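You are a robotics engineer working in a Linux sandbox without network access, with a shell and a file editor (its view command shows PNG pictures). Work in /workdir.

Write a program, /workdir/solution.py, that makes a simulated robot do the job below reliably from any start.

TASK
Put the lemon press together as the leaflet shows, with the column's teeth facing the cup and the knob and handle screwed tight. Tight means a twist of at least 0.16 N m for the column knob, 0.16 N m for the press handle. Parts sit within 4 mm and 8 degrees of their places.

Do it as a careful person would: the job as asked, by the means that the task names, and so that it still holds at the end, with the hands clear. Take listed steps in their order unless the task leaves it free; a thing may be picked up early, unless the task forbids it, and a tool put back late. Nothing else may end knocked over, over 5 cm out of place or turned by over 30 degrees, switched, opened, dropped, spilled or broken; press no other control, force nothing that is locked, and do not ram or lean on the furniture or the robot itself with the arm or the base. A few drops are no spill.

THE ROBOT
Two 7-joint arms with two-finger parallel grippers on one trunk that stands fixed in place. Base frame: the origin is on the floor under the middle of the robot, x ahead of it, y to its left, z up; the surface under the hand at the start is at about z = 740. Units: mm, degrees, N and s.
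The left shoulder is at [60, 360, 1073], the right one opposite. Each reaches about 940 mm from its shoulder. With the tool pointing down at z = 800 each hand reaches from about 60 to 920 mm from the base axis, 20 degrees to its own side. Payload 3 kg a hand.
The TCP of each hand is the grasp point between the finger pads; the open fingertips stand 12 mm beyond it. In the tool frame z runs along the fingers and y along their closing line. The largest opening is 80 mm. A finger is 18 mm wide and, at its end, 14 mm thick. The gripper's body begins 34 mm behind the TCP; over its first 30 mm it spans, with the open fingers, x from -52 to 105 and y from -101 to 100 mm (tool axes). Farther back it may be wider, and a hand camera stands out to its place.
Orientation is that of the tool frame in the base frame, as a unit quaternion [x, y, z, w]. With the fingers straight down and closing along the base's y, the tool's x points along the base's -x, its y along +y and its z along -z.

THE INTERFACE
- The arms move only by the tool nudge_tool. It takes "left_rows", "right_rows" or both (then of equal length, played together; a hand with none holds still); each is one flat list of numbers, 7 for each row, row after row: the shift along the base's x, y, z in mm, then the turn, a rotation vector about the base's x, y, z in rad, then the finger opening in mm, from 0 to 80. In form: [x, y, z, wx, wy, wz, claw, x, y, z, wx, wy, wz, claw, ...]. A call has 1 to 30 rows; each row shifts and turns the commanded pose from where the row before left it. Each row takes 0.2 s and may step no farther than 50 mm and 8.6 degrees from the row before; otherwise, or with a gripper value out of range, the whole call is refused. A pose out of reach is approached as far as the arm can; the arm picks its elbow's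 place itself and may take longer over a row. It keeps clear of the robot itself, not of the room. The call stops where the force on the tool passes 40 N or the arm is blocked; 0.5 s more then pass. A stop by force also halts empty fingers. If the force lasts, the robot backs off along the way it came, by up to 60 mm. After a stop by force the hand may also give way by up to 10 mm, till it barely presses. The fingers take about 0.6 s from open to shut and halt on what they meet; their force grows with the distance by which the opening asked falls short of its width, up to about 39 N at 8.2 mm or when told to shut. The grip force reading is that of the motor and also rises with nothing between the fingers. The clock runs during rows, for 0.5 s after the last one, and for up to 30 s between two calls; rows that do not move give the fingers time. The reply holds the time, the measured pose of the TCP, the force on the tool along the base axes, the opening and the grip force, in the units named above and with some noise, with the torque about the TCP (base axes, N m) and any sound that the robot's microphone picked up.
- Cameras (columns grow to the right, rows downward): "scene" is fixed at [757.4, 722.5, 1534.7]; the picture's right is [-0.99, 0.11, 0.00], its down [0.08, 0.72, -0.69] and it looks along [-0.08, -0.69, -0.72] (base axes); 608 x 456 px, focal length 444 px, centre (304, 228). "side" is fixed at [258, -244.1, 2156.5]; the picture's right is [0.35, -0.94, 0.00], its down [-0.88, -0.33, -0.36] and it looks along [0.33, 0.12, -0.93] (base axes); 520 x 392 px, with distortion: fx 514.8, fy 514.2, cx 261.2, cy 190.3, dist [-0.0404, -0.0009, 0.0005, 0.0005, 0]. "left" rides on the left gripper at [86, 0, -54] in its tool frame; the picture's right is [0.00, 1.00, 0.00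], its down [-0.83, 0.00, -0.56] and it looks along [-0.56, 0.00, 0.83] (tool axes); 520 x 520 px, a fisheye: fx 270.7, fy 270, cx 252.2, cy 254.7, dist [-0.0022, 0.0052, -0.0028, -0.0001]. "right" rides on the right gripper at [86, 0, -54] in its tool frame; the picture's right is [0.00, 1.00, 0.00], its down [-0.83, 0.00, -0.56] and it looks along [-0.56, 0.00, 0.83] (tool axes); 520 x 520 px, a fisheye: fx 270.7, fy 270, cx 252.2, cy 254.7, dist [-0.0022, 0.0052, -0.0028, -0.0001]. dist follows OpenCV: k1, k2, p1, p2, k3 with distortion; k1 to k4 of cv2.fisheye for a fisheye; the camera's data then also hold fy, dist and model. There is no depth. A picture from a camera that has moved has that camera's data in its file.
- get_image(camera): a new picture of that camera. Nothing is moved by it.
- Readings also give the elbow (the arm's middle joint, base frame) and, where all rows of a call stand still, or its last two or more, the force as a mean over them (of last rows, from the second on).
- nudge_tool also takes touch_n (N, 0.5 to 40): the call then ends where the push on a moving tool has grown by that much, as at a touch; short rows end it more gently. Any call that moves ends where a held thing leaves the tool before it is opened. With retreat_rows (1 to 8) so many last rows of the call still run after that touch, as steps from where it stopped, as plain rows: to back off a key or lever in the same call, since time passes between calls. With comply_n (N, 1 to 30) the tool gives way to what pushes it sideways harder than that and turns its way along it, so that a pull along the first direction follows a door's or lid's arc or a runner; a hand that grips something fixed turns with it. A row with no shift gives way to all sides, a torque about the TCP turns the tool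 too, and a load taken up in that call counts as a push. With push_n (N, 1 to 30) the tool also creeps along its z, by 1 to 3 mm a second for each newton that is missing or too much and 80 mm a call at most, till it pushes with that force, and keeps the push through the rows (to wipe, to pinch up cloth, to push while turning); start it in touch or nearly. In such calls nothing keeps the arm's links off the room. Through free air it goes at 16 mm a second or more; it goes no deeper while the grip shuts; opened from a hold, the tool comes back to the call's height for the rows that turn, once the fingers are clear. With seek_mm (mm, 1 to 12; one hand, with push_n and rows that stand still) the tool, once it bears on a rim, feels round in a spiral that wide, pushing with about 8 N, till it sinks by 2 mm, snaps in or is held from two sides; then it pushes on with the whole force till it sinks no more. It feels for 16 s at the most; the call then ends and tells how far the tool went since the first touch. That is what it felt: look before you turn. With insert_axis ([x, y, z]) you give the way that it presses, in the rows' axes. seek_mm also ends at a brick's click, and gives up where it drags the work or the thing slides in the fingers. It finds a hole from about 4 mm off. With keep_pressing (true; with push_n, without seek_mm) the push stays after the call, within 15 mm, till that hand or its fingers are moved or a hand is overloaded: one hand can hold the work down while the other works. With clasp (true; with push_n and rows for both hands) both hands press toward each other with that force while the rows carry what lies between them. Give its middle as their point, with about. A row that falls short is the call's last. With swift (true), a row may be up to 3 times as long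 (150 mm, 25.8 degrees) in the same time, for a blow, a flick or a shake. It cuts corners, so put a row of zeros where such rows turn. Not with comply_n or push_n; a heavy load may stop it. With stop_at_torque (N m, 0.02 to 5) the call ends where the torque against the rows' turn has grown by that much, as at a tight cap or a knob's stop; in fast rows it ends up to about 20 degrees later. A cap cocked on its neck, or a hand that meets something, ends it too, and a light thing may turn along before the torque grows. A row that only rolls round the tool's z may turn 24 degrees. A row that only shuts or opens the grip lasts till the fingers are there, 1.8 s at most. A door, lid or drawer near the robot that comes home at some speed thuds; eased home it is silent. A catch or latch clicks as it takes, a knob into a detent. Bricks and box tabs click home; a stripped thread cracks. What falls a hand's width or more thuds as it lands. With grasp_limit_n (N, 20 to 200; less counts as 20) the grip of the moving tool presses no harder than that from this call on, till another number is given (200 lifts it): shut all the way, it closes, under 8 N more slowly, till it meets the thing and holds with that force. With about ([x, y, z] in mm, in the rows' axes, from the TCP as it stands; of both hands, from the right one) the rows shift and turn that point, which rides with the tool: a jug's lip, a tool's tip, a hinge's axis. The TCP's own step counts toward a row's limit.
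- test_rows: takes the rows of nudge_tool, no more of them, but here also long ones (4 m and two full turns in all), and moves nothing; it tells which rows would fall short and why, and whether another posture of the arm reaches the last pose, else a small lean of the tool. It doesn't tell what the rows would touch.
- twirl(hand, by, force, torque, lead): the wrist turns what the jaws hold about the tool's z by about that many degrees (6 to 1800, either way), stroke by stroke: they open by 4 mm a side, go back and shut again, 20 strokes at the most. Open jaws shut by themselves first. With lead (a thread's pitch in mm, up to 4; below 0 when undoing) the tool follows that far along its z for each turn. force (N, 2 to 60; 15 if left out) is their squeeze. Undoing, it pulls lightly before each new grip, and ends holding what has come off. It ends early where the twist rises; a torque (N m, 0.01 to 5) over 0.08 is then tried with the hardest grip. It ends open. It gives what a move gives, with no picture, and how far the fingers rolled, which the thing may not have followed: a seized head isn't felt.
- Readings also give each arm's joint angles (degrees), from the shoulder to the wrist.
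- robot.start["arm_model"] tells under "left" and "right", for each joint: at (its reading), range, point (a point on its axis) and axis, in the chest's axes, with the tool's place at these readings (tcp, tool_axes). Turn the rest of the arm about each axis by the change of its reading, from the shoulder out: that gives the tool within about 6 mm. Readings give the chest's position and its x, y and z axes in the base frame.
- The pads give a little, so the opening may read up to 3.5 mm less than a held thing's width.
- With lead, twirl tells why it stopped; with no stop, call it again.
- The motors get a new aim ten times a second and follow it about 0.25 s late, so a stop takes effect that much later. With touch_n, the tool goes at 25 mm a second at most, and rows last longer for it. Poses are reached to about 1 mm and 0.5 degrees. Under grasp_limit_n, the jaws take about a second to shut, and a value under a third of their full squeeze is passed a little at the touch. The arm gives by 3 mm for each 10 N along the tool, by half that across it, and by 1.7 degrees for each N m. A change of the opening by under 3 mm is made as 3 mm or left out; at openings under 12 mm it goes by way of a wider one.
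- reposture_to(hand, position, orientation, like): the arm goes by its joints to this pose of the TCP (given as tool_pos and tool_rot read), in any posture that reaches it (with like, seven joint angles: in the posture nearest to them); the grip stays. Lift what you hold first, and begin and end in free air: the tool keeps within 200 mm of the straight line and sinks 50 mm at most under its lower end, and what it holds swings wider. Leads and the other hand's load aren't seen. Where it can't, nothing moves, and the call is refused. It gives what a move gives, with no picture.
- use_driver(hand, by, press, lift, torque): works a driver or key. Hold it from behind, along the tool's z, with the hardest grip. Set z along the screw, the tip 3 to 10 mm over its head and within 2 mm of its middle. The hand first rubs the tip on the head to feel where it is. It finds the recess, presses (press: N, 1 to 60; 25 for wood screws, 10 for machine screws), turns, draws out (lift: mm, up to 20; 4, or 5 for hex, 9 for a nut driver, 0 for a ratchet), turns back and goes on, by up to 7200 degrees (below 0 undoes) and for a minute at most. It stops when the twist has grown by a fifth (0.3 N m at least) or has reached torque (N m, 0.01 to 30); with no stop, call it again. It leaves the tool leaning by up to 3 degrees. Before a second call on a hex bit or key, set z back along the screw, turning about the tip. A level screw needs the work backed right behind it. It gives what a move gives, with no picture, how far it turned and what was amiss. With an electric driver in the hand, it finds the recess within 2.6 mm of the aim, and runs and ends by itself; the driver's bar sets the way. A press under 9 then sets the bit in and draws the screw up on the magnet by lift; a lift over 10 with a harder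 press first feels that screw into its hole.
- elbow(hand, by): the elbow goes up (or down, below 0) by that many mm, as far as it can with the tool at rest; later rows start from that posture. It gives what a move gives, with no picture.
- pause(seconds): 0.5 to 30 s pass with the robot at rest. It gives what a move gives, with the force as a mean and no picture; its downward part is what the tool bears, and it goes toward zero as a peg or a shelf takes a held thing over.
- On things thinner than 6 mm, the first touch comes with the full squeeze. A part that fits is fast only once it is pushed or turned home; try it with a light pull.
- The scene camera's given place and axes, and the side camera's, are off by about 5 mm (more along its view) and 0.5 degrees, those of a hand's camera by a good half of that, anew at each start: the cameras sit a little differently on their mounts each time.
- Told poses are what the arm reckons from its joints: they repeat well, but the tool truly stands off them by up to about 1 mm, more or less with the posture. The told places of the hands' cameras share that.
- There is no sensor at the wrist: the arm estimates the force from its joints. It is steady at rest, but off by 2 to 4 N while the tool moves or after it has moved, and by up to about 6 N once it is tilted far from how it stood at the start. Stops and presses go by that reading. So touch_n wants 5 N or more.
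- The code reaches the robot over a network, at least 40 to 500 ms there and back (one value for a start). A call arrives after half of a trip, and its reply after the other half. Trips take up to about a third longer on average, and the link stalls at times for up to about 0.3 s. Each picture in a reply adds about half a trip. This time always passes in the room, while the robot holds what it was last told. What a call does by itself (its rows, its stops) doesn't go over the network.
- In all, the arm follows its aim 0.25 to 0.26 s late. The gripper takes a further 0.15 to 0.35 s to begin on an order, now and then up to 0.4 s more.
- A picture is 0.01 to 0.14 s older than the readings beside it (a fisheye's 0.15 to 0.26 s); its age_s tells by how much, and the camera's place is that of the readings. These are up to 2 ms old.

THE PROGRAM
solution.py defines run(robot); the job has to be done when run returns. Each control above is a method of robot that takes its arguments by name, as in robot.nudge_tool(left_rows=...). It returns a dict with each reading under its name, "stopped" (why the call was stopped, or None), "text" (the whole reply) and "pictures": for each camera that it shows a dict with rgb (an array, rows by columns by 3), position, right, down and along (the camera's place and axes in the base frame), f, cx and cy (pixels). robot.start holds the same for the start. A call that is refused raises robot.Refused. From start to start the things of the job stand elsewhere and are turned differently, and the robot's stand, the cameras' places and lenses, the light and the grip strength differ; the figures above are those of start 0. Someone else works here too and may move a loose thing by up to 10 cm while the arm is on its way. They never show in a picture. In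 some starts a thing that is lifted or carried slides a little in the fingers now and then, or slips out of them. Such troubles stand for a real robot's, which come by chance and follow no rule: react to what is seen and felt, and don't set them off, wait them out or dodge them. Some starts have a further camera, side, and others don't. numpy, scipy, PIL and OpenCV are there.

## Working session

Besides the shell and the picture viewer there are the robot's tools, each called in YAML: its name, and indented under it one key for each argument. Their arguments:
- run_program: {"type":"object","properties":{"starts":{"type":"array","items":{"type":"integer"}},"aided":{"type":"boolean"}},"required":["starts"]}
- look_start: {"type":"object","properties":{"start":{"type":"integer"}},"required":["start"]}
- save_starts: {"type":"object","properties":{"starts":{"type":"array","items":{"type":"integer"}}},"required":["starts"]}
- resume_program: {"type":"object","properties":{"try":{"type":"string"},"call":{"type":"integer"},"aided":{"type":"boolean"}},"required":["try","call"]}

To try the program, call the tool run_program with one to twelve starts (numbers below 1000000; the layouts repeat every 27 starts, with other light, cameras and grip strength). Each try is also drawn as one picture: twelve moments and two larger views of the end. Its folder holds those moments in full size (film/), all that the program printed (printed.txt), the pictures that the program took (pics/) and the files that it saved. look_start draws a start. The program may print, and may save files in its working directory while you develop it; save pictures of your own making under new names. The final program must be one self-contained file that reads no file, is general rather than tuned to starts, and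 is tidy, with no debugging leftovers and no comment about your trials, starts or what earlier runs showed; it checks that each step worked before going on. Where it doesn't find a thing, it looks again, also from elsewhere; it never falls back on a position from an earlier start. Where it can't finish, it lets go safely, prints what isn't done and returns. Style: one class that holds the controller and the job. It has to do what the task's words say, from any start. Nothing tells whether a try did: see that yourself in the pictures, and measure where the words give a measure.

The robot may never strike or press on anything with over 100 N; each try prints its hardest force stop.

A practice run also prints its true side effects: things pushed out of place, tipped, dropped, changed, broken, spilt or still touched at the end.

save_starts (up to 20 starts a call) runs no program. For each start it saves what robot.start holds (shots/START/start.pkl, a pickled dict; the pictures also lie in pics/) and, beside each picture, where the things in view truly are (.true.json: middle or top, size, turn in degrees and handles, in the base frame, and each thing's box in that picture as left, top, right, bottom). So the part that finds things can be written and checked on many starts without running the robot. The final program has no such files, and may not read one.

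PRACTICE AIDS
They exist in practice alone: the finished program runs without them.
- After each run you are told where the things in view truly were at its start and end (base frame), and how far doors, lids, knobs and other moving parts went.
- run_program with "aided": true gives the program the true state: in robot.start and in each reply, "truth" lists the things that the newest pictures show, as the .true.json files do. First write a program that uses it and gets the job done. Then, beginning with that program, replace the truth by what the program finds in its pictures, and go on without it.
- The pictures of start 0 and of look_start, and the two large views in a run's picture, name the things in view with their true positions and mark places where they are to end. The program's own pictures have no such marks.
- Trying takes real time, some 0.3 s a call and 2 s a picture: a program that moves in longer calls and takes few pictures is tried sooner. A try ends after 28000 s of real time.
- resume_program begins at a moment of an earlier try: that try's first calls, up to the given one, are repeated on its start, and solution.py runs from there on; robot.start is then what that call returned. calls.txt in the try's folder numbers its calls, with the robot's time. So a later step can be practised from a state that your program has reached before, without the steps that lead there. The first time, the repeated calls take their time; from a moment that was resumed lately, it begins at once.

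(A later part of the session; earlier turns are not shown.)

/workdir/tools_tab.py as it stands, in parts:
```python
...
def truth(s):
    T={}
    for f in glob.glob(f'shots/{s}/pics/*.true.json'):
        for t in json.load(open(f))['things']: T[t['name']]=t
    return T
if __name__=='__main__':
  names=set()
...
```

```bash
cd /workdir; python3 -c "
import pickle,cv2,numpy as np
d=pickle.load(open('shots/0/start.pkl','rb'))
im=d['pictures']['right']['rgb'][:,:,::-1]
cv2.imwrite('v.png',cv2.resize(im[90:470,80:520][::-1,::-1],None,fx=3,fy=3,interpolation=cv2.INTER_CUBIC))
ims=[]
for s in range(27):
    d=pickle.load(open(f'shots/{s}/start.pkl','rb'))
    print(s,list(d['pictures']),d['left_tool_pos'],d['right_tool_pos'],d['chest position'],d['pictures']['scene']['position'],d['pictures']['left']['f'],d['pictures']['right']['f'], d['pictures']['left']['rgb'].shape)
    ims.append(cv2.resize(d['pictures']['scene']['rgb'][:,:,::-1],(400,300)))
ims.append(ims[0]*0)
cv2.imwrite('v2.png',np.vstack([np.hstack(ims[i*4:i*4+4]) for i in range(4)]))
cv2.imwrite('v3.png',np.vstack([np.hstack(ims[i*4:i*4+4]) for i in range(4,7)]))
"
```

```text
0 ['scene', 'right', 'left', 'side'] [606.0, 313.4, 1031.7] [626.1, -242.1, 1057.2] [-0.0, -0.1, 1073.1] [ 757.4  722.5 1534.7] 270.7 270.7 (520, 520, 3)
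1 ['scene', 'right', 'left', 'side'] [624.3, 298.6, 1011.9] [488.7, -183.7, 1063.5] [-0.0, 0.2, 1073.0] [ 899.3  622.9 1601.4] 270.7 270.7 (520, 520, 3)
2 ['scene', 'right', 'left', 'side'] [536.4, 283.3, 1017.6] [492.0, -210.3, 1063.9] [0.0, -0.1, 1073.0] [ 923.8  585.6 1659. ] 270.7 270.7 (520, 520, 3)
3 ['scene', 'right', 'left', 'side'] [600.9, 251.0, 1046.9] [633.6, -227.1, 1017.2] [-0.3, 0.1, 1073.1] [ 201.4  714.3 1438.7] 270.7 270.7 (520, 520, 3)
4 ['scene', 'right', 'left', 'side'] [604.2, 275.3, 1002.9] [517.7, -113.5, 1037.0] [-0.3, 0.0, 1073.1] [ 901.9  694.3 1608.4] 270.7 270.7 (520, 520, 3)
5 ['scene', 'right', 'left', 'side'] [592.3, 179.8, 1008.4] [546.8, -310.3, 1004.1] [0.2, 0.0, 1073.2] [ 828.2  663.  1447. ] 270.7 270.7 (520, 520, 3)
6 ['scene', 'right', 'left', 'side'] [645.4, 217.5, 1024.6] [631.6, -261.1, 1075.9] [0.0, -0.0, 1072.8] [ 892.8  598.4 1624.1] 270.7 270.7 (520, 520, 3)
7 ['scene', 'right', 'left', 'side'] [566.3, 275.8, 1107.7] [588.6, -344.5, 1048.3] [0.1, -0.0, 1073.1] [ 747.4  677.4 1508.5] 270.7 270.7 (520, 520, 3)
8 ['scene', 'right', 'left', 'side'] [390.6, 619.2, 1014.4] [487.4, -239.6, 1069.5] [-0.1, -0.0, 1072.9] [ 230.   690.8 1682.5] 270.7 270.7 (520, 520, 3)
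9 ['scene', 'right', 'left', 'side'] [519.1, 291.2, 1100.6] [588.4, -198.0, 1050.1] [-0.0, -0.2, 1073.1] [ 569.6  517.9 1655.3] 270.7 270.7 (520, 520, 3)
10 ['scene', 'right', 'left', 'side'] [503.5, 268.1, 1074.0] [503.5, -172.8, 1008.3] [-0.0, 0.1, 1073.0] [ 504.9  822.4 1358.7] 270.7 270.7 (520, 520, 3)
11 ['scene', 'right', 'left', 'side'] [600.0, 131.9, 1034.7] [511.9, -275.1, 1021.1] [0.0, 0.0, 1072.8] [ 930.2 1121.5 1679.9] 270.7 270.7 (520, 520, 3)
12 ['scene', 'right', 'left', 'side'] [665.9, 191.2, 1060.0] [624.1, -258.1, 1026.3] [0.2, -0.1, 1073.1] [ 954.6  691.8 1411.1] 270.7 270.7 (520, 520, 3)
13 ['scene', 'right', 'left', 'side'] [576.9, 312.1, 1017.7] [555.1, -302.4, 1085.4] [0.1, 0.0, 1073.1] [ 708.4  766.  1909.8] 270.7 270.7 (520, 520, 3)
14 ['scene', 'right', 'left', 'side'] [586.7, 308.8, 1031.6] [646.0, -204.2, 1059.8] [-0.1, -0.1, 1073.0] [ 727.   614.5 1708.2] 270.7 270.7 (520, 520, 3)
15 ['scene', 'right', 'left', 'side'] [325.0, 685.6, 1048.3] [683.2, -118.3, 1069.1] [-0.2, -0.0, 1073.0] [  94.1 1347.2 2206.7] 270.7 270.7 (520, 520, 3)
16 ['scene', 'right', 'left', 'side'] [654.0, 229.0, 1096.5] [624.3, -230.4, 1027.1] [0.0, 0.0, 1073.1] [ 967.4 -515.9 1723.7] 270.7 270.7 (520, 520, 3)
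17 ['scene', 'right', 'left', 'side'] [532.8, 248.8, 1085.4] [588.6, -185.0, 1104.8] [0.1, -0.1, 1073.0] [ 754.9  702.9 1595.7] 270.7 270.7 (520, 520, 3)
18 ['scene', 'right', 'left', 'side'] [606.7, 262.8, 1059.7] [547.2, -151.0, 1073.6] [0.1, 0.1, 1073.0] [  64.2  675.5 1384.6] 270.7 270.7 (520, 520, 3)
19 ['scene', 'right', 'left', 'side'] [342.1, 671.0, 1037.4] [620.5, -179.8, 1066.4] [0.1, -0.1, 1073.1] [ 248.2  881.6 1588.6] 270.7 270.7 (520, 520, 3)
20 ['scene', 'right', 'left', 'side'] [601.6, 329.6, 1064.3] [607.8, -215.7, 1028.2] [-0.1, 0.1, 1073.1] [ 841.8  720.9 1541.8] 270.7 270.7 (520, 520, 3)
21 ['scene', 'right', 'left', 'side'] [556.2, 150.5, 1093.1] [527.5, -274.2, 1009.4] [-0.1, -0.1, 1073.0] [ 713.9 1011.5 1744.6] 270.7 270.7 (520, 520, 3)
22 ['scene', 'right', 'left', 'side'] [609.0, 249.0, 1098.3] [640.2, -180.7, 1061.3] [-0.2, 0.0, 1072.9] [ 840.5  804.7 1441.8] 270.7 270.7 (520, 520, 3)
23 ['scene', 'right', 'left', 'side'] [575.6, 207.2, 1107.4] [502.2, -186.9, 1033.6] [-0.0, -0.0, 1073.0] [ 929.   783.2 1465.7] 270.7 270.7 (520, 520, 3)
24 ['scene', 'right', 'left', 'side'] [494.1, 281.8, 1021.1] [564.2, -269.2, 1068.1] [0.0, -0.1, 1073.1] [ 198.7  689.1 1942.9] 270.7 270.7 (520, 520, 3)
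25 ['scene', 'right', 'left', 'side'] [515.8, 246.3, 1067.1] [473.3, -273.2, 1084.5] [0.0, -0.2, 1073.0] [ 729.3  658.4 1565.3] 270.7 270.7 (520, 520, 3)
26 ['scene', 'right', 'left', 'side'] [642.9, 217.6, 1088.7] [477.2, -253.3, 1098.5] [-0.2, -0.1, 1072.9] [ 928.2  731.2 1449.1] 270.7 270.7 (520, 520, 3)
```

View /workdir/v.png

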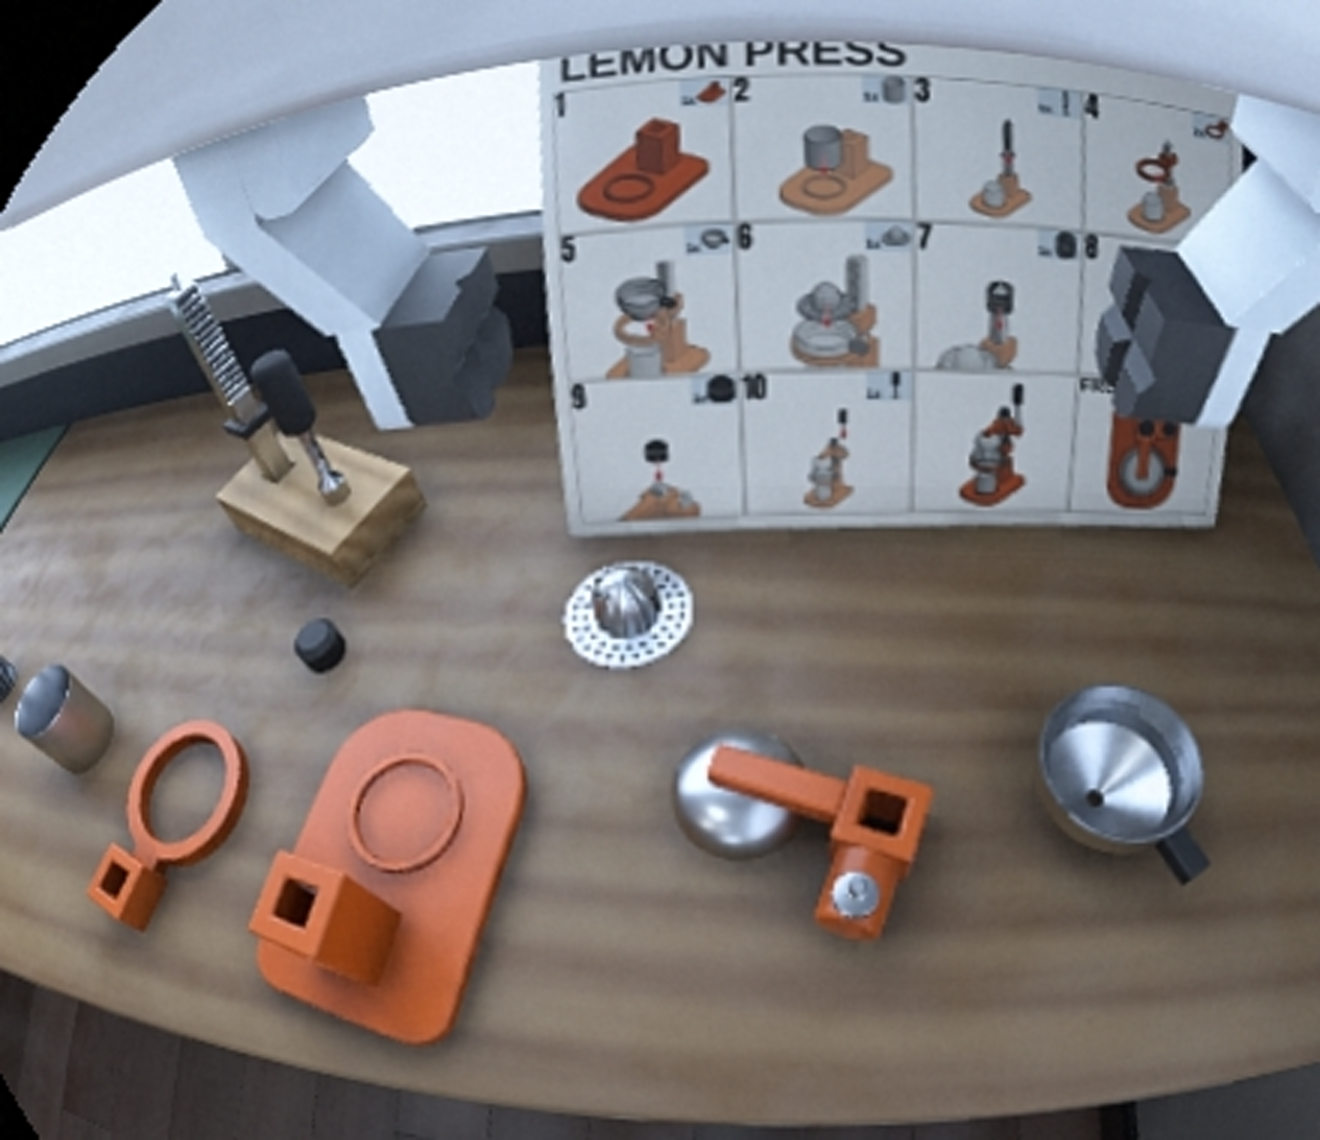

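View /workdir/v2.png

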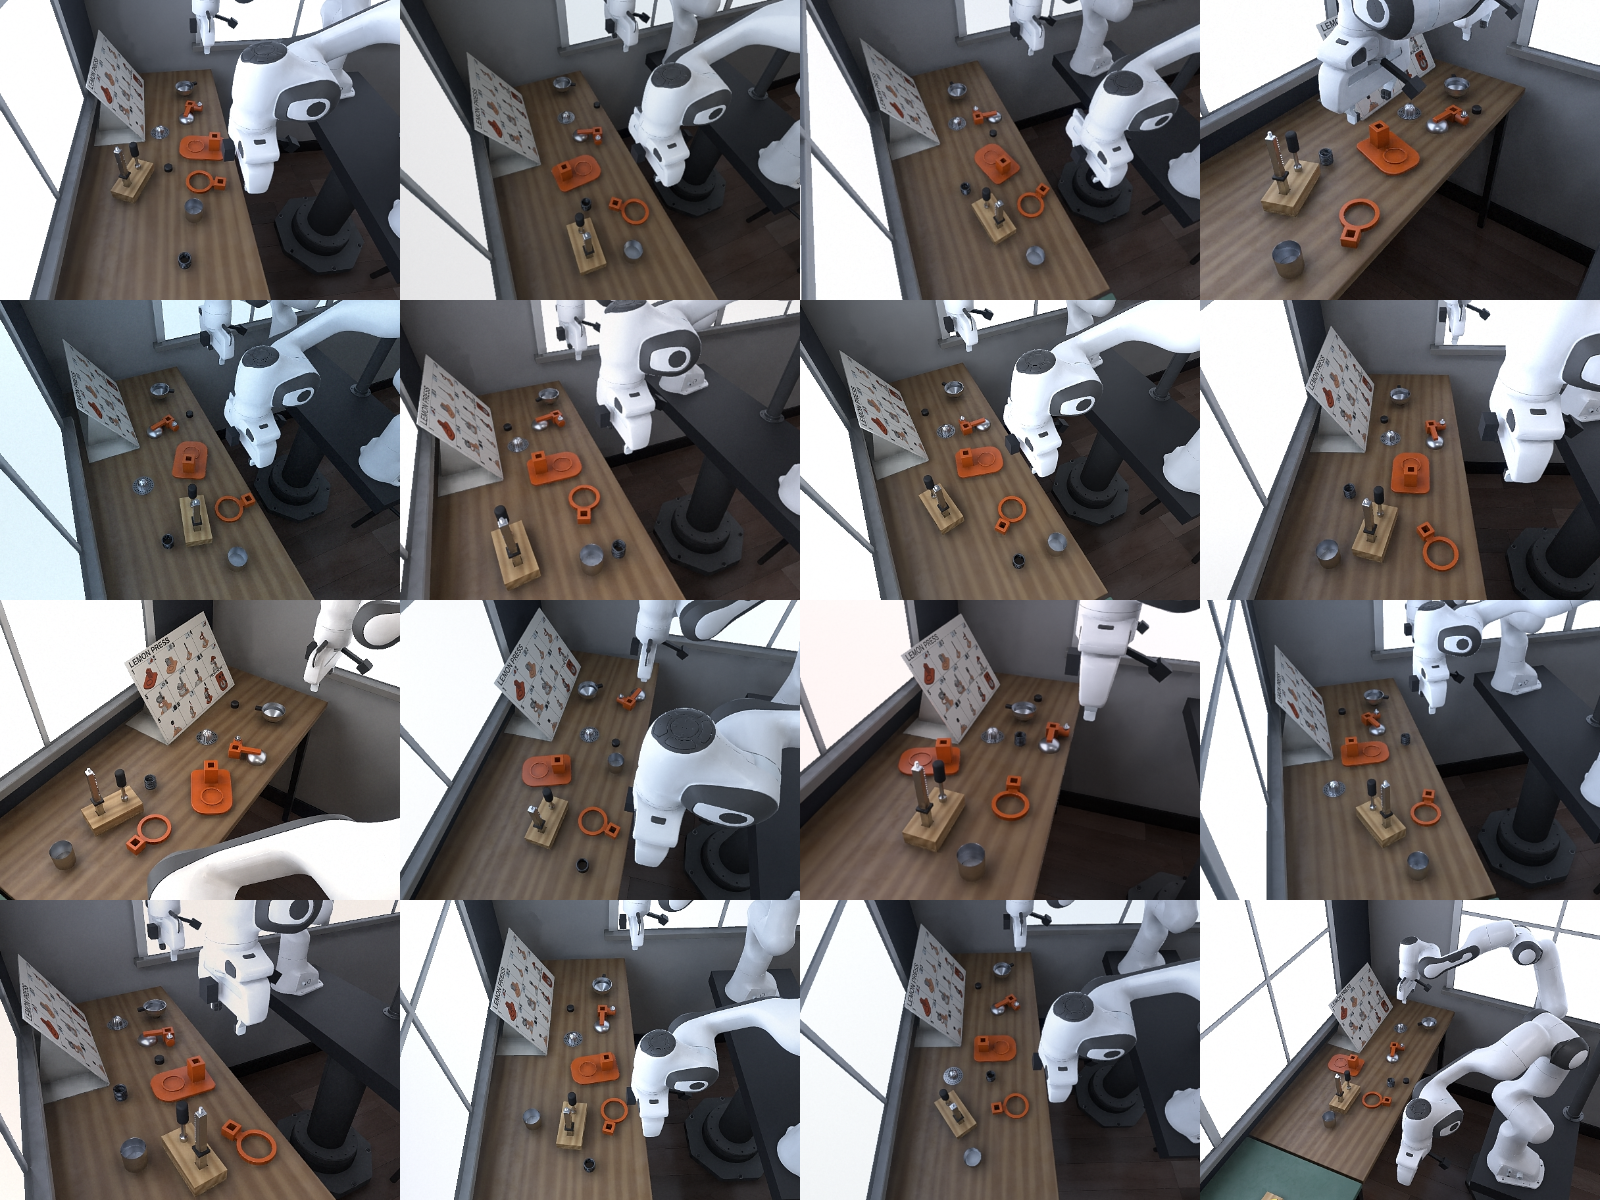

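```bash
mkdir -p /workdir/dev; cd /workdir; cat > dev/xlib.py <<'E'
import numpy as np, pickle, math, time, os
from scipy.spatial.transform import Rotation as Rot
DOWN=np.diag([-1.,1,-1])
def Rz(d): return Rot.from_euler('z',d,degrees=True).as_matrix()
def Ry(d): return Rot.from_euler('y',d,degrees=True).as_matrix()
def Rx(d): return Rot.from_euler('x',d,degrees=True).as_matrix()
CAM=np.array([86.,0,-54])
class X:
    def __init__(s,robot):
        s.r=robot; s.last=dict(robot.start); s.gap={h:min(80,s.last[h+'_finger_gap']) for h in('left','right')}
        s.n=0; s.truth={}; s.upd(robot.start)
    def upd(s,r):
        s.last.update(r)
        for t in r.get('truth',[]) or []:
            if isinstance(t,dict): s.truth[t['name']]=t
        return r
    def pose(s,h): return np.array(s.last[h+'_tool_pos'],float),Rot.from_quat(s.last[h+'_tool_rot']).as_matrix()
    def st(s,h,tag=''):
        p,R=s.pose(h); l=s.last
        e=Rot.from_matrix(R@DOWN.T).as_euler('xyz',degrees=True)
        print(f"{tag} t={l['clock']} {h} p={p} rpy={e.round(1)} F={l[h+'_wrist_force']} T={l[h+'_torque']} gap={l[h+'_finger_gap']} gf={l[h+'_grip_force']} q={l[h+'_joint angles']} stop={l['stopped']}")
    def rows(s,h,rows,**k):
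        return s.upd(s.r.nudge_tool(**{h+'_rows':[float(v) for r in rows for v in r]},**k))
    def go(s,h,p=None,R=None,gap=None,step=40,astep=8,**k):
        p0,R0=s.pose(h)
        p=p0 if p is None else np.array(p,float); R=R0 if R is None else R
        if gap is not None: s.gap[h]=gap
        w=Rot.from_matrix(R@R0.T).as_rotvec(); d=p-p0
        n=max(1,math.ceil(np.linalg.norm(d)/step),math.ceil(np.degrees(np.linalg.norm(w))/astep))
        rows=[[*(d/n),*(w/n),s.gap[h]]]*n
        while rows:
            r=s.rows(h,rows[:30],**k); rows=rows[30:]
            if r['stopped']: break
        return r
    def by(s,h,d,**k):
        return s.go(h,s.pose(h)[0]+np.array(d,float),**k)
    def grip(s,h,g,**k):
        s.gap[h]=g
        return s.rows(h,[[0]*6+[g]],**k)
    def pic(s,cam,name=None):
        r=s.upd(s.r.get_image(camera=cam)); p=dict(r['pictures'][cam])
        if cam in('left','right'): p['tool']=s.pose(cam); p['gap']=s.last[cam+'_finger_gap']; p['q']=s.last[cam+'_joint angles']
        p['truth']=r.get('truth'); p['cam']=cam
        pickle.dump(p,open(f'{s.n:03d}_{name or cam}.pkl','wb')); s.n+=1
        return p
    def look(s,h,c,R,name=None):
        s.go(h,np.array(c,float)-R@CAM,R); s.st(h,name or ''); return s.pic(h,name)
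E
cat > dev/e1.py <<'E'
def run(robot):
    x=X(robot)
    print(robot.start.get('truth'))
    print(os.getcwd(), os.listdir('.'))
    h='right'
    R=Ry(-25)@DOWN
    for z,cx in((1030,830),(930,780)):
        for y in (-410,-310,-200):
            r=x.look(h,[cx-20,y,z],R,f'leaf_{z}_{y}')
    print(x.last['text'])
E
cat dev/xlib.py dev/e1.py > solution.py
```

```text
(no output)
```

run_program:
  starts: [0]
  aided: true

```text
start 0: the program ran to its end; ended at 12 s after 12 calls; force stops 0; side effects: none; picture: runs/004_start0/film.png
truly, at the start (base frame, mm): press foot middle [658.0, -35.0, 776.0], turned 79.0 degrees; juice cup middle [717.0, 247.0, 766.0], turned 120.0 degrees; toothed column middle [921.0, 132.0, 847.0], turned -25.0 degrees; ring arm middle [665.0, 130.0, 753.0], turned 74.0 degrees; juice funnel middle [686.0, -394.0, 764.0], turned -154.0 degrees; strainer cone middle [815.0, -142.0, 758.0], turned 98.0 degrees; return spring middle [756.0, 394.0, 758.0], turned 61.0 degrees; press head middle [686.0, -234.0, 763.0], turned 161.0 degrees; column knob middle [788.0, 52.0, 750.0], turned 87.0 degrees; press handle middle [889.0, 64.0, 833.0], turned -115.0 degrees; press leaflet middle [976.0, -304.0, 873.0], turned -88.0 degrees
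truly, at the end (base frame, mm): press foot middle [658.0, -35.0, 776.0], turned 79.0 degrees; juice cup middle [717.0, 247.0, 766.0], turned 120.0 degrees; toothed column middle [921.0, 132.0, 847.0], turned -25.0 degrees; ring arm middle [665.0, 130.0, 753.0], turned 74.0 degrees; juice funnel middle [686.0, -394.0, 764.0], turned -154.0 degrees; strainer cone middle [815.0, -142.0, 758.0], turned 98.0 degrees; return spring middle [756.0, 394.0, 758.0], turned 61.0 degrees; press head middle [686.0, -234.0, 763.0], turned 161.0 degrees; column knob middle [788.0, 52.0, 750.0], turned 87.0 degrees; press handle middle [889.0, 64.0, 833.0], turned -115.0 degrees; press leaflet middle [976.0, -304.0, 873.0], turned -88.0 degrees; drying block middle [906.0, 100.0, 764.0], turned -115.0 degrees
792.0]}, {'name': 'toothed column', 'centre': [921.0, 132.0, 847.0], 'size': [28.0, 28.0, 202.0], 'yaw': -25.0, 'tilt': 0, 'foot_top_z': [746.0, 948.0]}, {'name': 'ring arm', 'centre': [665.0, 130.0, 753.0], 'size': [92.0, 134.0, 26.0], 'yaw': 74.0, 'tilt': 0, 'foot_top_z': [740.0, 766.0]}, {'name': 'juice funnel', 'centre': [686.0, -394.0, 764.0], 'size': [105.0, 82.0, 48.0], 'yaw': -154.0, 'tilt': 0, 'foot_top_z': [740.0, 788.0]}, {'name': 'strainer cone', 'centre': [815.0, -142.0, 758.0], 'size': [74.0, 74.0, 36.0], 'yaw': 98.0, 'tilt': 0, 'foot_top_z': [740.0, 776.0]}, {'name': 'return spring', 'centre': [756.0, 394.0, 758.0], 'size': [36.0, 36.0, 36.0], 'yaw': 61.0, 'tilt': 0, 'foot_top_z': [740.0, 776.0]}, {'name': 'press head', 'centre': [686.0, -234.0, 763.0], 'size': [87.0, 123.0, 47.0], 'yaw': 161.0, 'tilt': 0, 'foot_top_z': [740.0, 787.0]}, {'name': 'column knob', 'centre': [788.0, 52.0, 750.0], 'size': [30.0, 30.0, 20.0], 'yaw': 87.0, 'tilt': 0, 'foot_top_z': [740.0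, 760.0]}, {'name': 'press handle', 'centre': [889.0, 64.0, 833.0], 'size': [26.0, 26.0, 115.0], 'yaw': -115.0, 'tilt': 0, 'foot_top_z': [776.0, 891.0]}, {'name': 'press leaflet', 'centre': [976.0, -304.0, 873.0], 'size': [420.0, 193.0, 265.0], 'yaw': -88.0, 'tilt': 0, 'foot_top_z': [740.0, 1005.0]}]
/workdir/runs/004_start0 ['.link', 'solution.py', 'printed.txt', 'pics']
leaf_1030_-410 t=2.5 right p=[ 910.2 -410.6 1017.4] rpy=[  0.1 -24.6   0.2] F=[-1.4, -0.6, -2.2] T=[0.14, -0.27, 0.22] gap=80.1 gf=0.0 q=[-4.4, 50.2, 1.2, 58.2, 1.0, 47.1, -4.5] stop=None
leaf_1030_-310 t=4.1 right p=[ 911.  -310.6 1017.4] rpy=[ -0.3 -25.3  -0.4] F=[-0.7, 0.6, 0.7] T=[-0.02, -0.02, 0.06] gap=80.1 gf=0.1 q=[4.0, 49.8, -0.7, 59.2, -1.9, 45.8, 5.2] stop=None
leaf_1030_-200 t=5.8 right p=[ 910.8 -200.1 1017.8] rpy=[  0.  -25.3  -0.1] F=[-0.8, -1.0, 0.0] T=[0.13, -0.05, -0.18] gap=80.1 gf=0.0 q=[12.4, 55.3, -2.0, 49.3, -4.4, 50.7, 13.7] stop=None
leaf_930_-410 t=8.0 right p=[ 860.9 -408.7  917.8] rpy=[  0.2 -25.    0.2] F=[-0.5, 0.1, -1.4] T=[0.09, -0.13, -0.01] gap=80.1 gf=0.2 q=[-5.5, 44.9, 2.3, 83.0, 0.8, 27.2, -5.0] stop=None
leaf_930_-310 t=10.4 right p=[ 860.9 -311.4  917.2] rpy=[ -0.  -24.8   0.1] F=[-1.5, 0.7, 0.1] T=[0.13, -0.12, -0.02] gap=80.1 gf=0.1 q=[4.3, 44.9, -0.9, 82.9, -1.9, 27.3, 5.1] stop=None
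leaf_930_-200 t=12.1 right p=[ 861.2 -200.4  917.5] rpy=[ -0.1 -24.8   0. ] F=[-0.8, 0.1, 1.0] T=[0.08, -0.04, 0.16] gap=80.1 gf=0.0 q=[14.8, 48.1, -4.1, 77.1, -4.6, 30.7, 16.1] stop=None
taken
```

```bash
cd /workdir; ls runs/004_start0 runs/004_start0/pics; cat runs/004_start0/calls.txt | cut -c1-300; python3 -c "
import pickle,cv2,numpy as np,glob
fs=sorted(glob.glob('runs/004_start0/0*.pkl'))
ims=[pickle.load(open(f,'rb'))['rgb'][::-1,::-1,::-1] for f in fs]
cv2.imwrite('v.png',np.vstack([np.hstack(ims[:3][::-1]),np.hstack(ims[3:][::-1])]))
"
```

```text
runs/004_start0:
000_leaf_1030_-410.pkl
001_leaf_1030_-310.pkl
002_leaf_1030_-200.pkl
003_leaf_930_-410.pkl
004_leaf_930_-310.pkl
005_leaf_930_-200.pkl
calls.txt
film
film.png
pics
printed.txt
solution.py

runs/004_start0/pics:
000_left.json
000_left.png
000_right.json
000_right.png
000_scene.json
000_scene.png
000_side.json
000_side.png
002_right.json
002_right.png
004_right.json
004_right.png
007_right.json
007_right.png
009_right.json
009_right.png
011_right.json
011_right.png
014_right.json
014_right.png
1 2.5 s nudge_tool
2 2.7 s get_image
3 4.1 s nudge_tool
4 4.3 s get_image
5 5.8 s nudge_tool
6 6.0 s get_image
7 8.0 s nudge_tool
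8 8.2 s get_image
9 10.4 s nudge_tool
10 10.6 s get_image
11 12.1 s nudge_tool
12 12.3 s get_image
```

View /workdir/v.png

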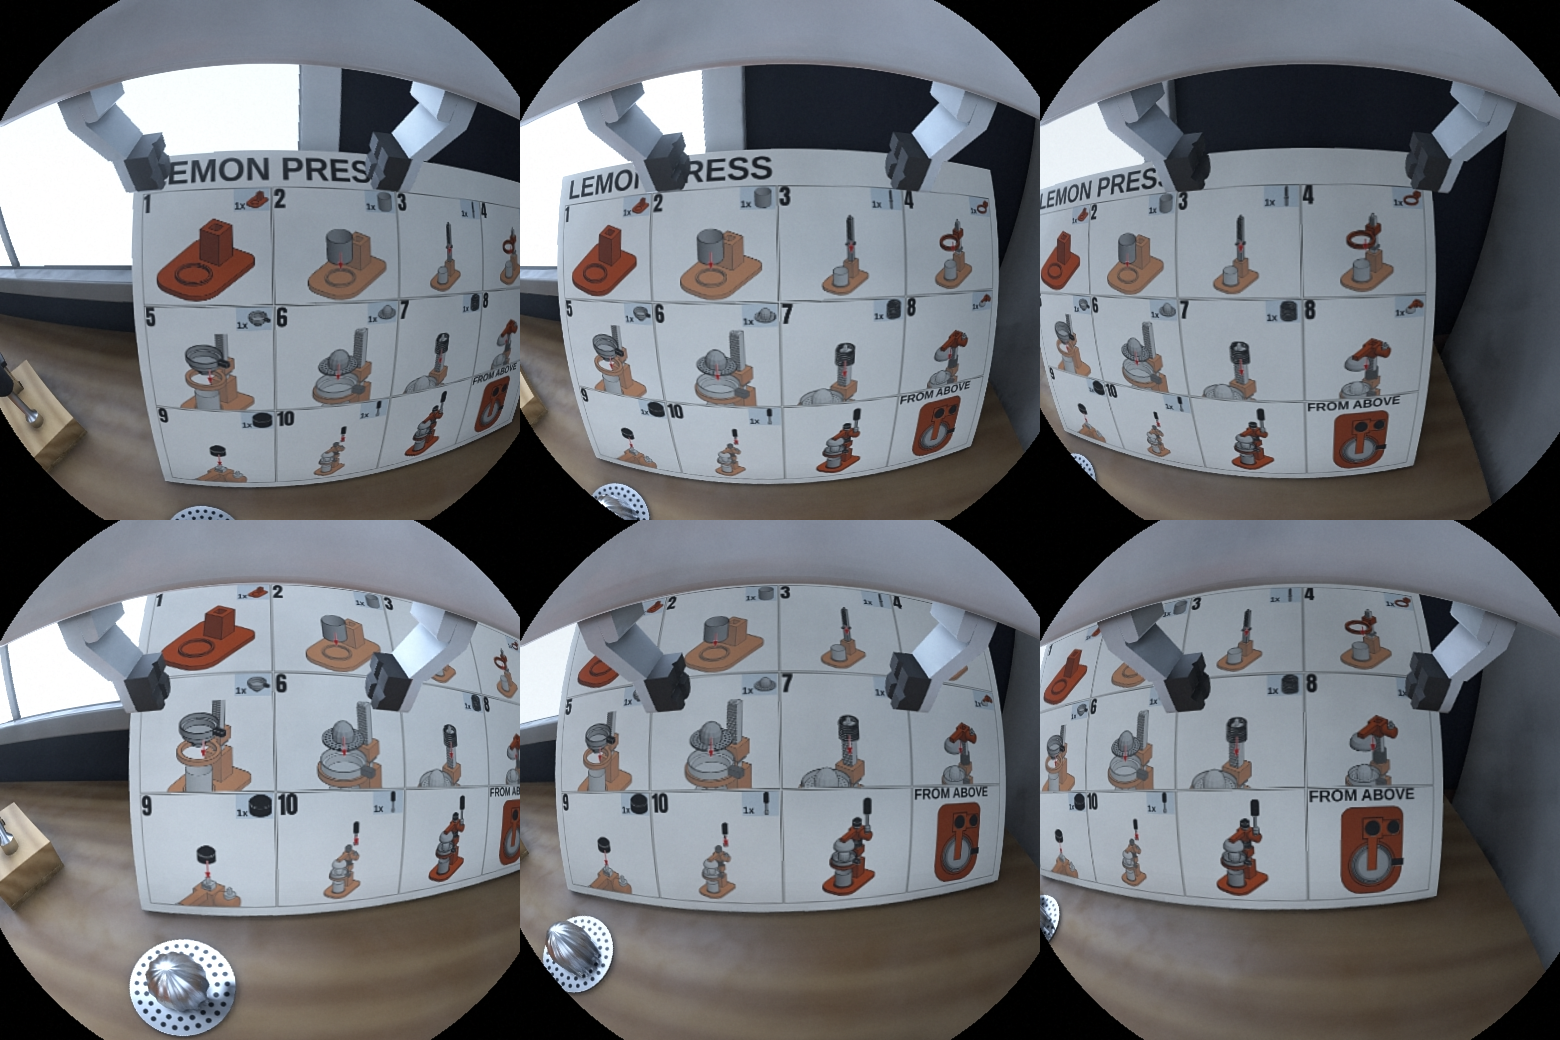

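```bash
cd /workdir; python3 -c "
import pickle,cv2,numpy as np,glob
fs=sorted(glob.glob('runs/004_start0/0*.pkl'))
ims=[pickle.load(open(f,'rb'))['rgb'][::-1,::-1,::-1] for f in fs]
def c(i,x,y,w=130,h=130): return cv2.resize(np.ascontiguousarray(ims[i][y:y+h,x:x+w]),None,fx=3.8,fy=3.8,interpolation=cv2.INTER_LANCZOS4)
a=np.hstack([c(5,150,155),c(5,280,155),c(4,265,155)])
b=np.hstack([c(3,270,155),c(3,145,265),c(3,270,265)])
d=np.hstack([c(5,140,270),c(1,260,180),c(0,265,180)])
cv2.imwrite('v.png',np.vstack([a,b,d]))
"
```

```text
(no output)
```

View /workdir/v.png

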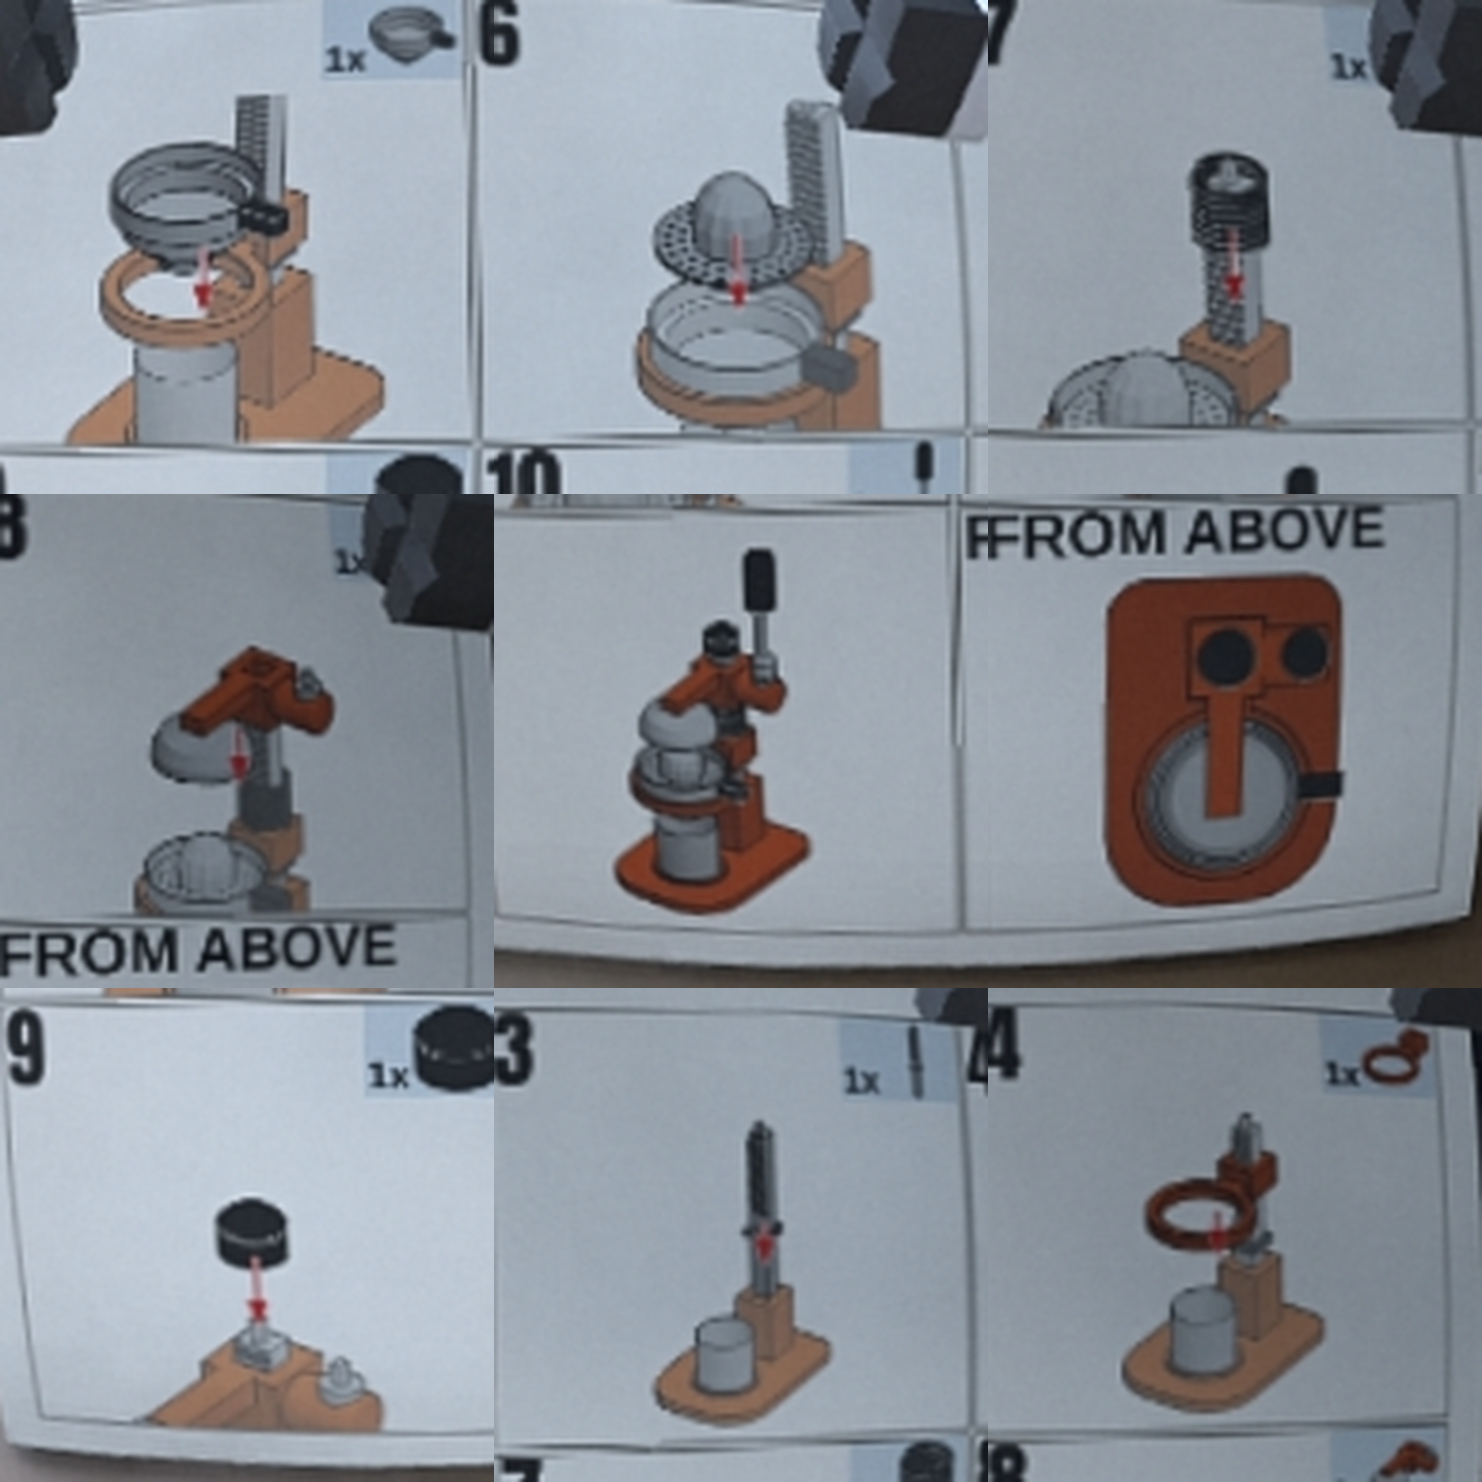

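```bash
cd /workdir; cat > dev/e2.py <<'E'
def run(robot):
    x=X(robot); T=x.truth
    def views(h,name,zc,yaws,dist=150,extra=()):
        c=np.array(T[name]['centre'],float); c[2]=zc
        tag=name.split()[-1]
        for yaw in yaws:
            R=Rz(yaw)@DOWN
            d=Rz(yaw)@np.array([0.5,0,-0.866])
            x.look(h,c-d*dist,R,f'{tag}_y{yaw}')
        R=Rz(yaws[-1])@DOWN
        x.look(h,c+[0,0,dist-15],R,f'{tag}_top')
        x.go(h,[*x.pose(h)[0][:2],1020])
    x.go('left',[500,500,1050])
    views('right','juice funnel',775,(-70,0,70))
    views('right','press head',770,(-90,-30,30,90))
    views('right','strainer cone',755,(40,0),130)
    views('right','press foot',790,(-70,0,70))
    x.go('right',[500,-400,1050],DOWN)
    views('left','return spring',760,(60,0),120)
    views('left','juice cup',775,(60,0),130)
    views('left','ring arm',755,(70,0,-70),140)
    views('left','column knob',755,(0,),130)
E
cat dev/xlib.py dev/e2.py > solution.py
```

```text
(no output)
```

run_program:
  starts: [0]
  aided: true

```text
start 0: the program ran to its end; ended at 88 s after 66 calls; force stops 0; side effects: none; picture: runs/005_start0/film.png
truly, at the start (base frame, mm): press foot middle [658.0, -35.0, 776.0], turned 79.0 degrees; juice cup middle [717.0, 247.0, 766.0], turned 120.0 degrees; toothed column middle [921.0, 132.0, 847.0], turned -25.0 degrees; ring arm middle [665.0, 130.0, 753.0], turned 74.0 degrees; juice funnel middle [686.0, -394.0, 764.0], turned -154.0 degrees; strainer cone middle [815.0, -142.0, 758.0], turned 98.0 degrees; return spring middle [756.0, 394.0, 758.0], turned 61.0 degrees; press head middle [686.0, -234.0, 763.0], turned 161.0 degrees; column knob middle [788.0, 52.0, 750.0], turned 87.0 degrees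; press handle middle [889.0, 64.0, 833.0], turned -115.0 degrees; press leaflet middle [976.0, -304.0, 873.0], turned -88.0 degrees
truly, at the end (base frame, mm): press foot middle [658.0, -35.0, 776.0], turned 79.0 degrees; juice cup middle [717.0, 247.0, 766.0], turned 120.0 degrees; toothed column middle [921.0, 132.0, 847.0], turned -25.0 degrees; ring arm middle [665.0, 130.0, 753.0], turned 74.0 degrees; juice funnel middle [686.0, -394.0, 764.0], turned -154.0 degrees; strainer cone middle [815.0, -142.0, 758.0], turned 98.0 degrees; return spring middle [756.0, 394.0, 758.0], turned 61.0 degrees; press head middle [686.0, -234.0, 763.0], turned 161.0 degrees; column knob middle [788.0, 52.0, 750.0], turned 87.0 degrees; press handle middle [889.0, 64.0, 833.0], turned -115.0 degrees; drying block middle [906.0, 100.0, 764.0], turned -115.0 degrees; press leaflet middle [976.0, -304.0, 873.0], turned -88.0 degrees
93.5, -3.1, 48.0, 29.5] stop=None
foot_y70 t=46.1 right p=[661.9 -24.4 865.5] rpy=[ 0.2 -0.3 70. ] F=[-0.5, 1.4, 0.3] T=[-0.13, -0.22, 0.14] gap=80.1 gf=0.0 q=[15.0, 39.8, 16.6, 93.4, -13.7, 48.8, -33.0] stop=None
foot_top t=47.5 right p=[686.8  46.2 871.2] rpy=[-0.1  0.2 69.7] F=[-1.3, -0.6, 0.4] T=[0.21, -0.14, -0.08] gap=80.1 gf=0.0 q=[21.9, 50.3, 15.8, 73.5, -14.6, 58.3, -29.7] stop=None
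spring_y60 t=55.5 left p=[768.9 416.5 809.6] rpy=[ 0.2  0.  59.7] F=[-1.0, 1.1, 0.1] T=[-0.22, -0.02, 0.0] gap=80.1 gf=0.0 q=[3.3, 48.4, -9.7, 85.9, 9.9, 46.7, 49.9] stop=None
spring_y0 t=58.1 left p=[781.5 394.7 809.9] rpy=[0. 0. 0.] F=[0.6, 3.4, -0.3] T=[-0.51, 0.14, 0.07] gap=80.1 gf=0.0 q=[-4.0, 49.8, 1.5, 82.4, -1.6, 47.7, -1.9] stop=None
spring_top t=59.5 left p=[842.  393.9 811.3] rpy=[0.  0.1 0.2] F=[0.6, 2.4, -0.3] T=[-0.26, 0.03, 0.19] gap=80.1 gf=0.0 q=[-3.3, 64.4, 1.4, 55.1, -1.4, 60.6, -1.8] stop=None
cup_y60 t=64.2 left p=[727.6 265.1 833. ] rpy=[-0.4  0.1 60.1] F=[-1.3, 1.4, 0.1] T=[-0.24, -0.07, 0.18] gap=80.1 gf=0.1 q=[14.0, 39.4, -6.6, 98.0, 6.6, 42.6, 64.1] stop=None
cup_y0 t=66.9 left p=[737.7 246.6 834. ] rpy=[ 0.5 -0.1 -0.3] F=[0.3, 2.5, -0.9] T=[-0.42, 0.16, 0.05] gap=80.1 gf=0.1 q=[5.8, 41.4, 4.4, 94.0, -4.6, 44.8, 12.0] stop=None
cup_top t=68.3 left p=[803.3 247.1 836.7] rpy=[-0.2  0.1  0.3] F=[-0.8, 1.4, -0.7] T=[-0.17, 0.05, 0.04] gap=80.1 gf=0.1 q=[5.7, 53.3, 4.2, 71.8, -3.9, 55.2, 10.7] stop=None
arm_y70 t=73.1 left p=[671.4 144.9 821.7] rpy=[-0.3  0.4 70. ] F=[0.5, 1.8, 1.0] T=[-0.41, 0.27, 0.0] gap=80.1 gf=0.0 q=[24.3, 36.9, -5.3, 104.6, 5.6, 38.4, 85.7] stop=None
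arm_y0 t=75.9 left p=[681.1 129.3 822.4] rpy=[ 0.3 -0.2 -0.5] F=[0.9, 1.6, -1.2] T=[-0.37, 0.09, 0.03] gap=80.1 gf=0.0 q=[13.6, 39.1, 7.4, 100.6, -7.8, 40.8, 24.8] stop=None
arm_y-70 t=78.7 left p=[670.4 115.2 822.2] rpy=[ -0.3   0.2 -69.9] F=[-0.9, 1.9, 0.4] T=[-0.24, 0.11, -0.03] gap=80.1 gf=0.0 q=[3.1, 40.5, 20.6, 101.1, -19.7, 42.4, -36.0] stop=None
arm_top t=80.2 left p=[693.6  49.5 826.3] rpy=[  0.1  -0.1 -70. ] F=[-1.9, 3.3, -0.3] T=[-0.47, -0.31, 0.0] gap=80.1 gf=0.0 q=[9.5, 47.4, 20.3, 87.8, -19.9, 48.3, -32.9] stop=None
knob_y0 t=84.9 left p=[804.5  51.5 822.3] rpy=[-0.1  0.1 -2.2] F=[-1.1, 2.2, -0.8] T=[-0.22, -0.04, -0.06] gap=80.1 gf=0.1 q=[20.1, 79.5, 9.1, 25.8, -9.1, 75.0, 21.9] stop=None
knob_top t=86.2 left p=[804.6  51.8 822.5] rpy=[-0.1  0.1 -2.3] F=[-1.1, 2.1, -0.6] T=[-0.27, -0.06, -0.07] gap=80.1 gf=0.0 q=[20.0, 79.5, 9.1, 25.9, -9.1, 75.0, 21.8] stop=None
```

```bash
cd /workdir; cat > dev/mont.py <<'E'
import pickle,cv2,numpy as np,glob,sys,os
def load(f): return pickle.load(open(f,'rb'))
def mont(ims,cols,out='v.png'):
    h=max(i.shape[0] for i in ims); w=max(i.shape[1] for i in ims)
    ims=[cv2.copyMakeBorder(i,0,h-i.shape[0],0,w-i.shape[1],0) for i in ims]
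    while len(ims)%cols: ims.append(ims[0]*0)
    cv2.imwrite(out,np.vstack([np.hstack(ims[i:i+cols]) for i in range(0,len(ims),cols)]))
def lab(im,t):
    im=np.ascontiguousarray(im); cv2.putText(im,t,(4,16),0,0.5,(0,255,255),1,cv2.LINE_AA); return im
if __name__=='__main__':
    cols=int(sys.argv[1]); fs=sys.argv[2:]
    mont([lab(load(f)['rgb'][:,:,::-1],os.path.basename(f)) for f in fs],cols)
E
python3 dev/mont.py 3 runs/005_start0/00[0-8]*.pkl; cp v.png v2.png; python3 dev/mont.py 3 runs/005_start0/0{09,10,11,12,13,14,15,16,17}*.pkl
```

```text
(no output)
```

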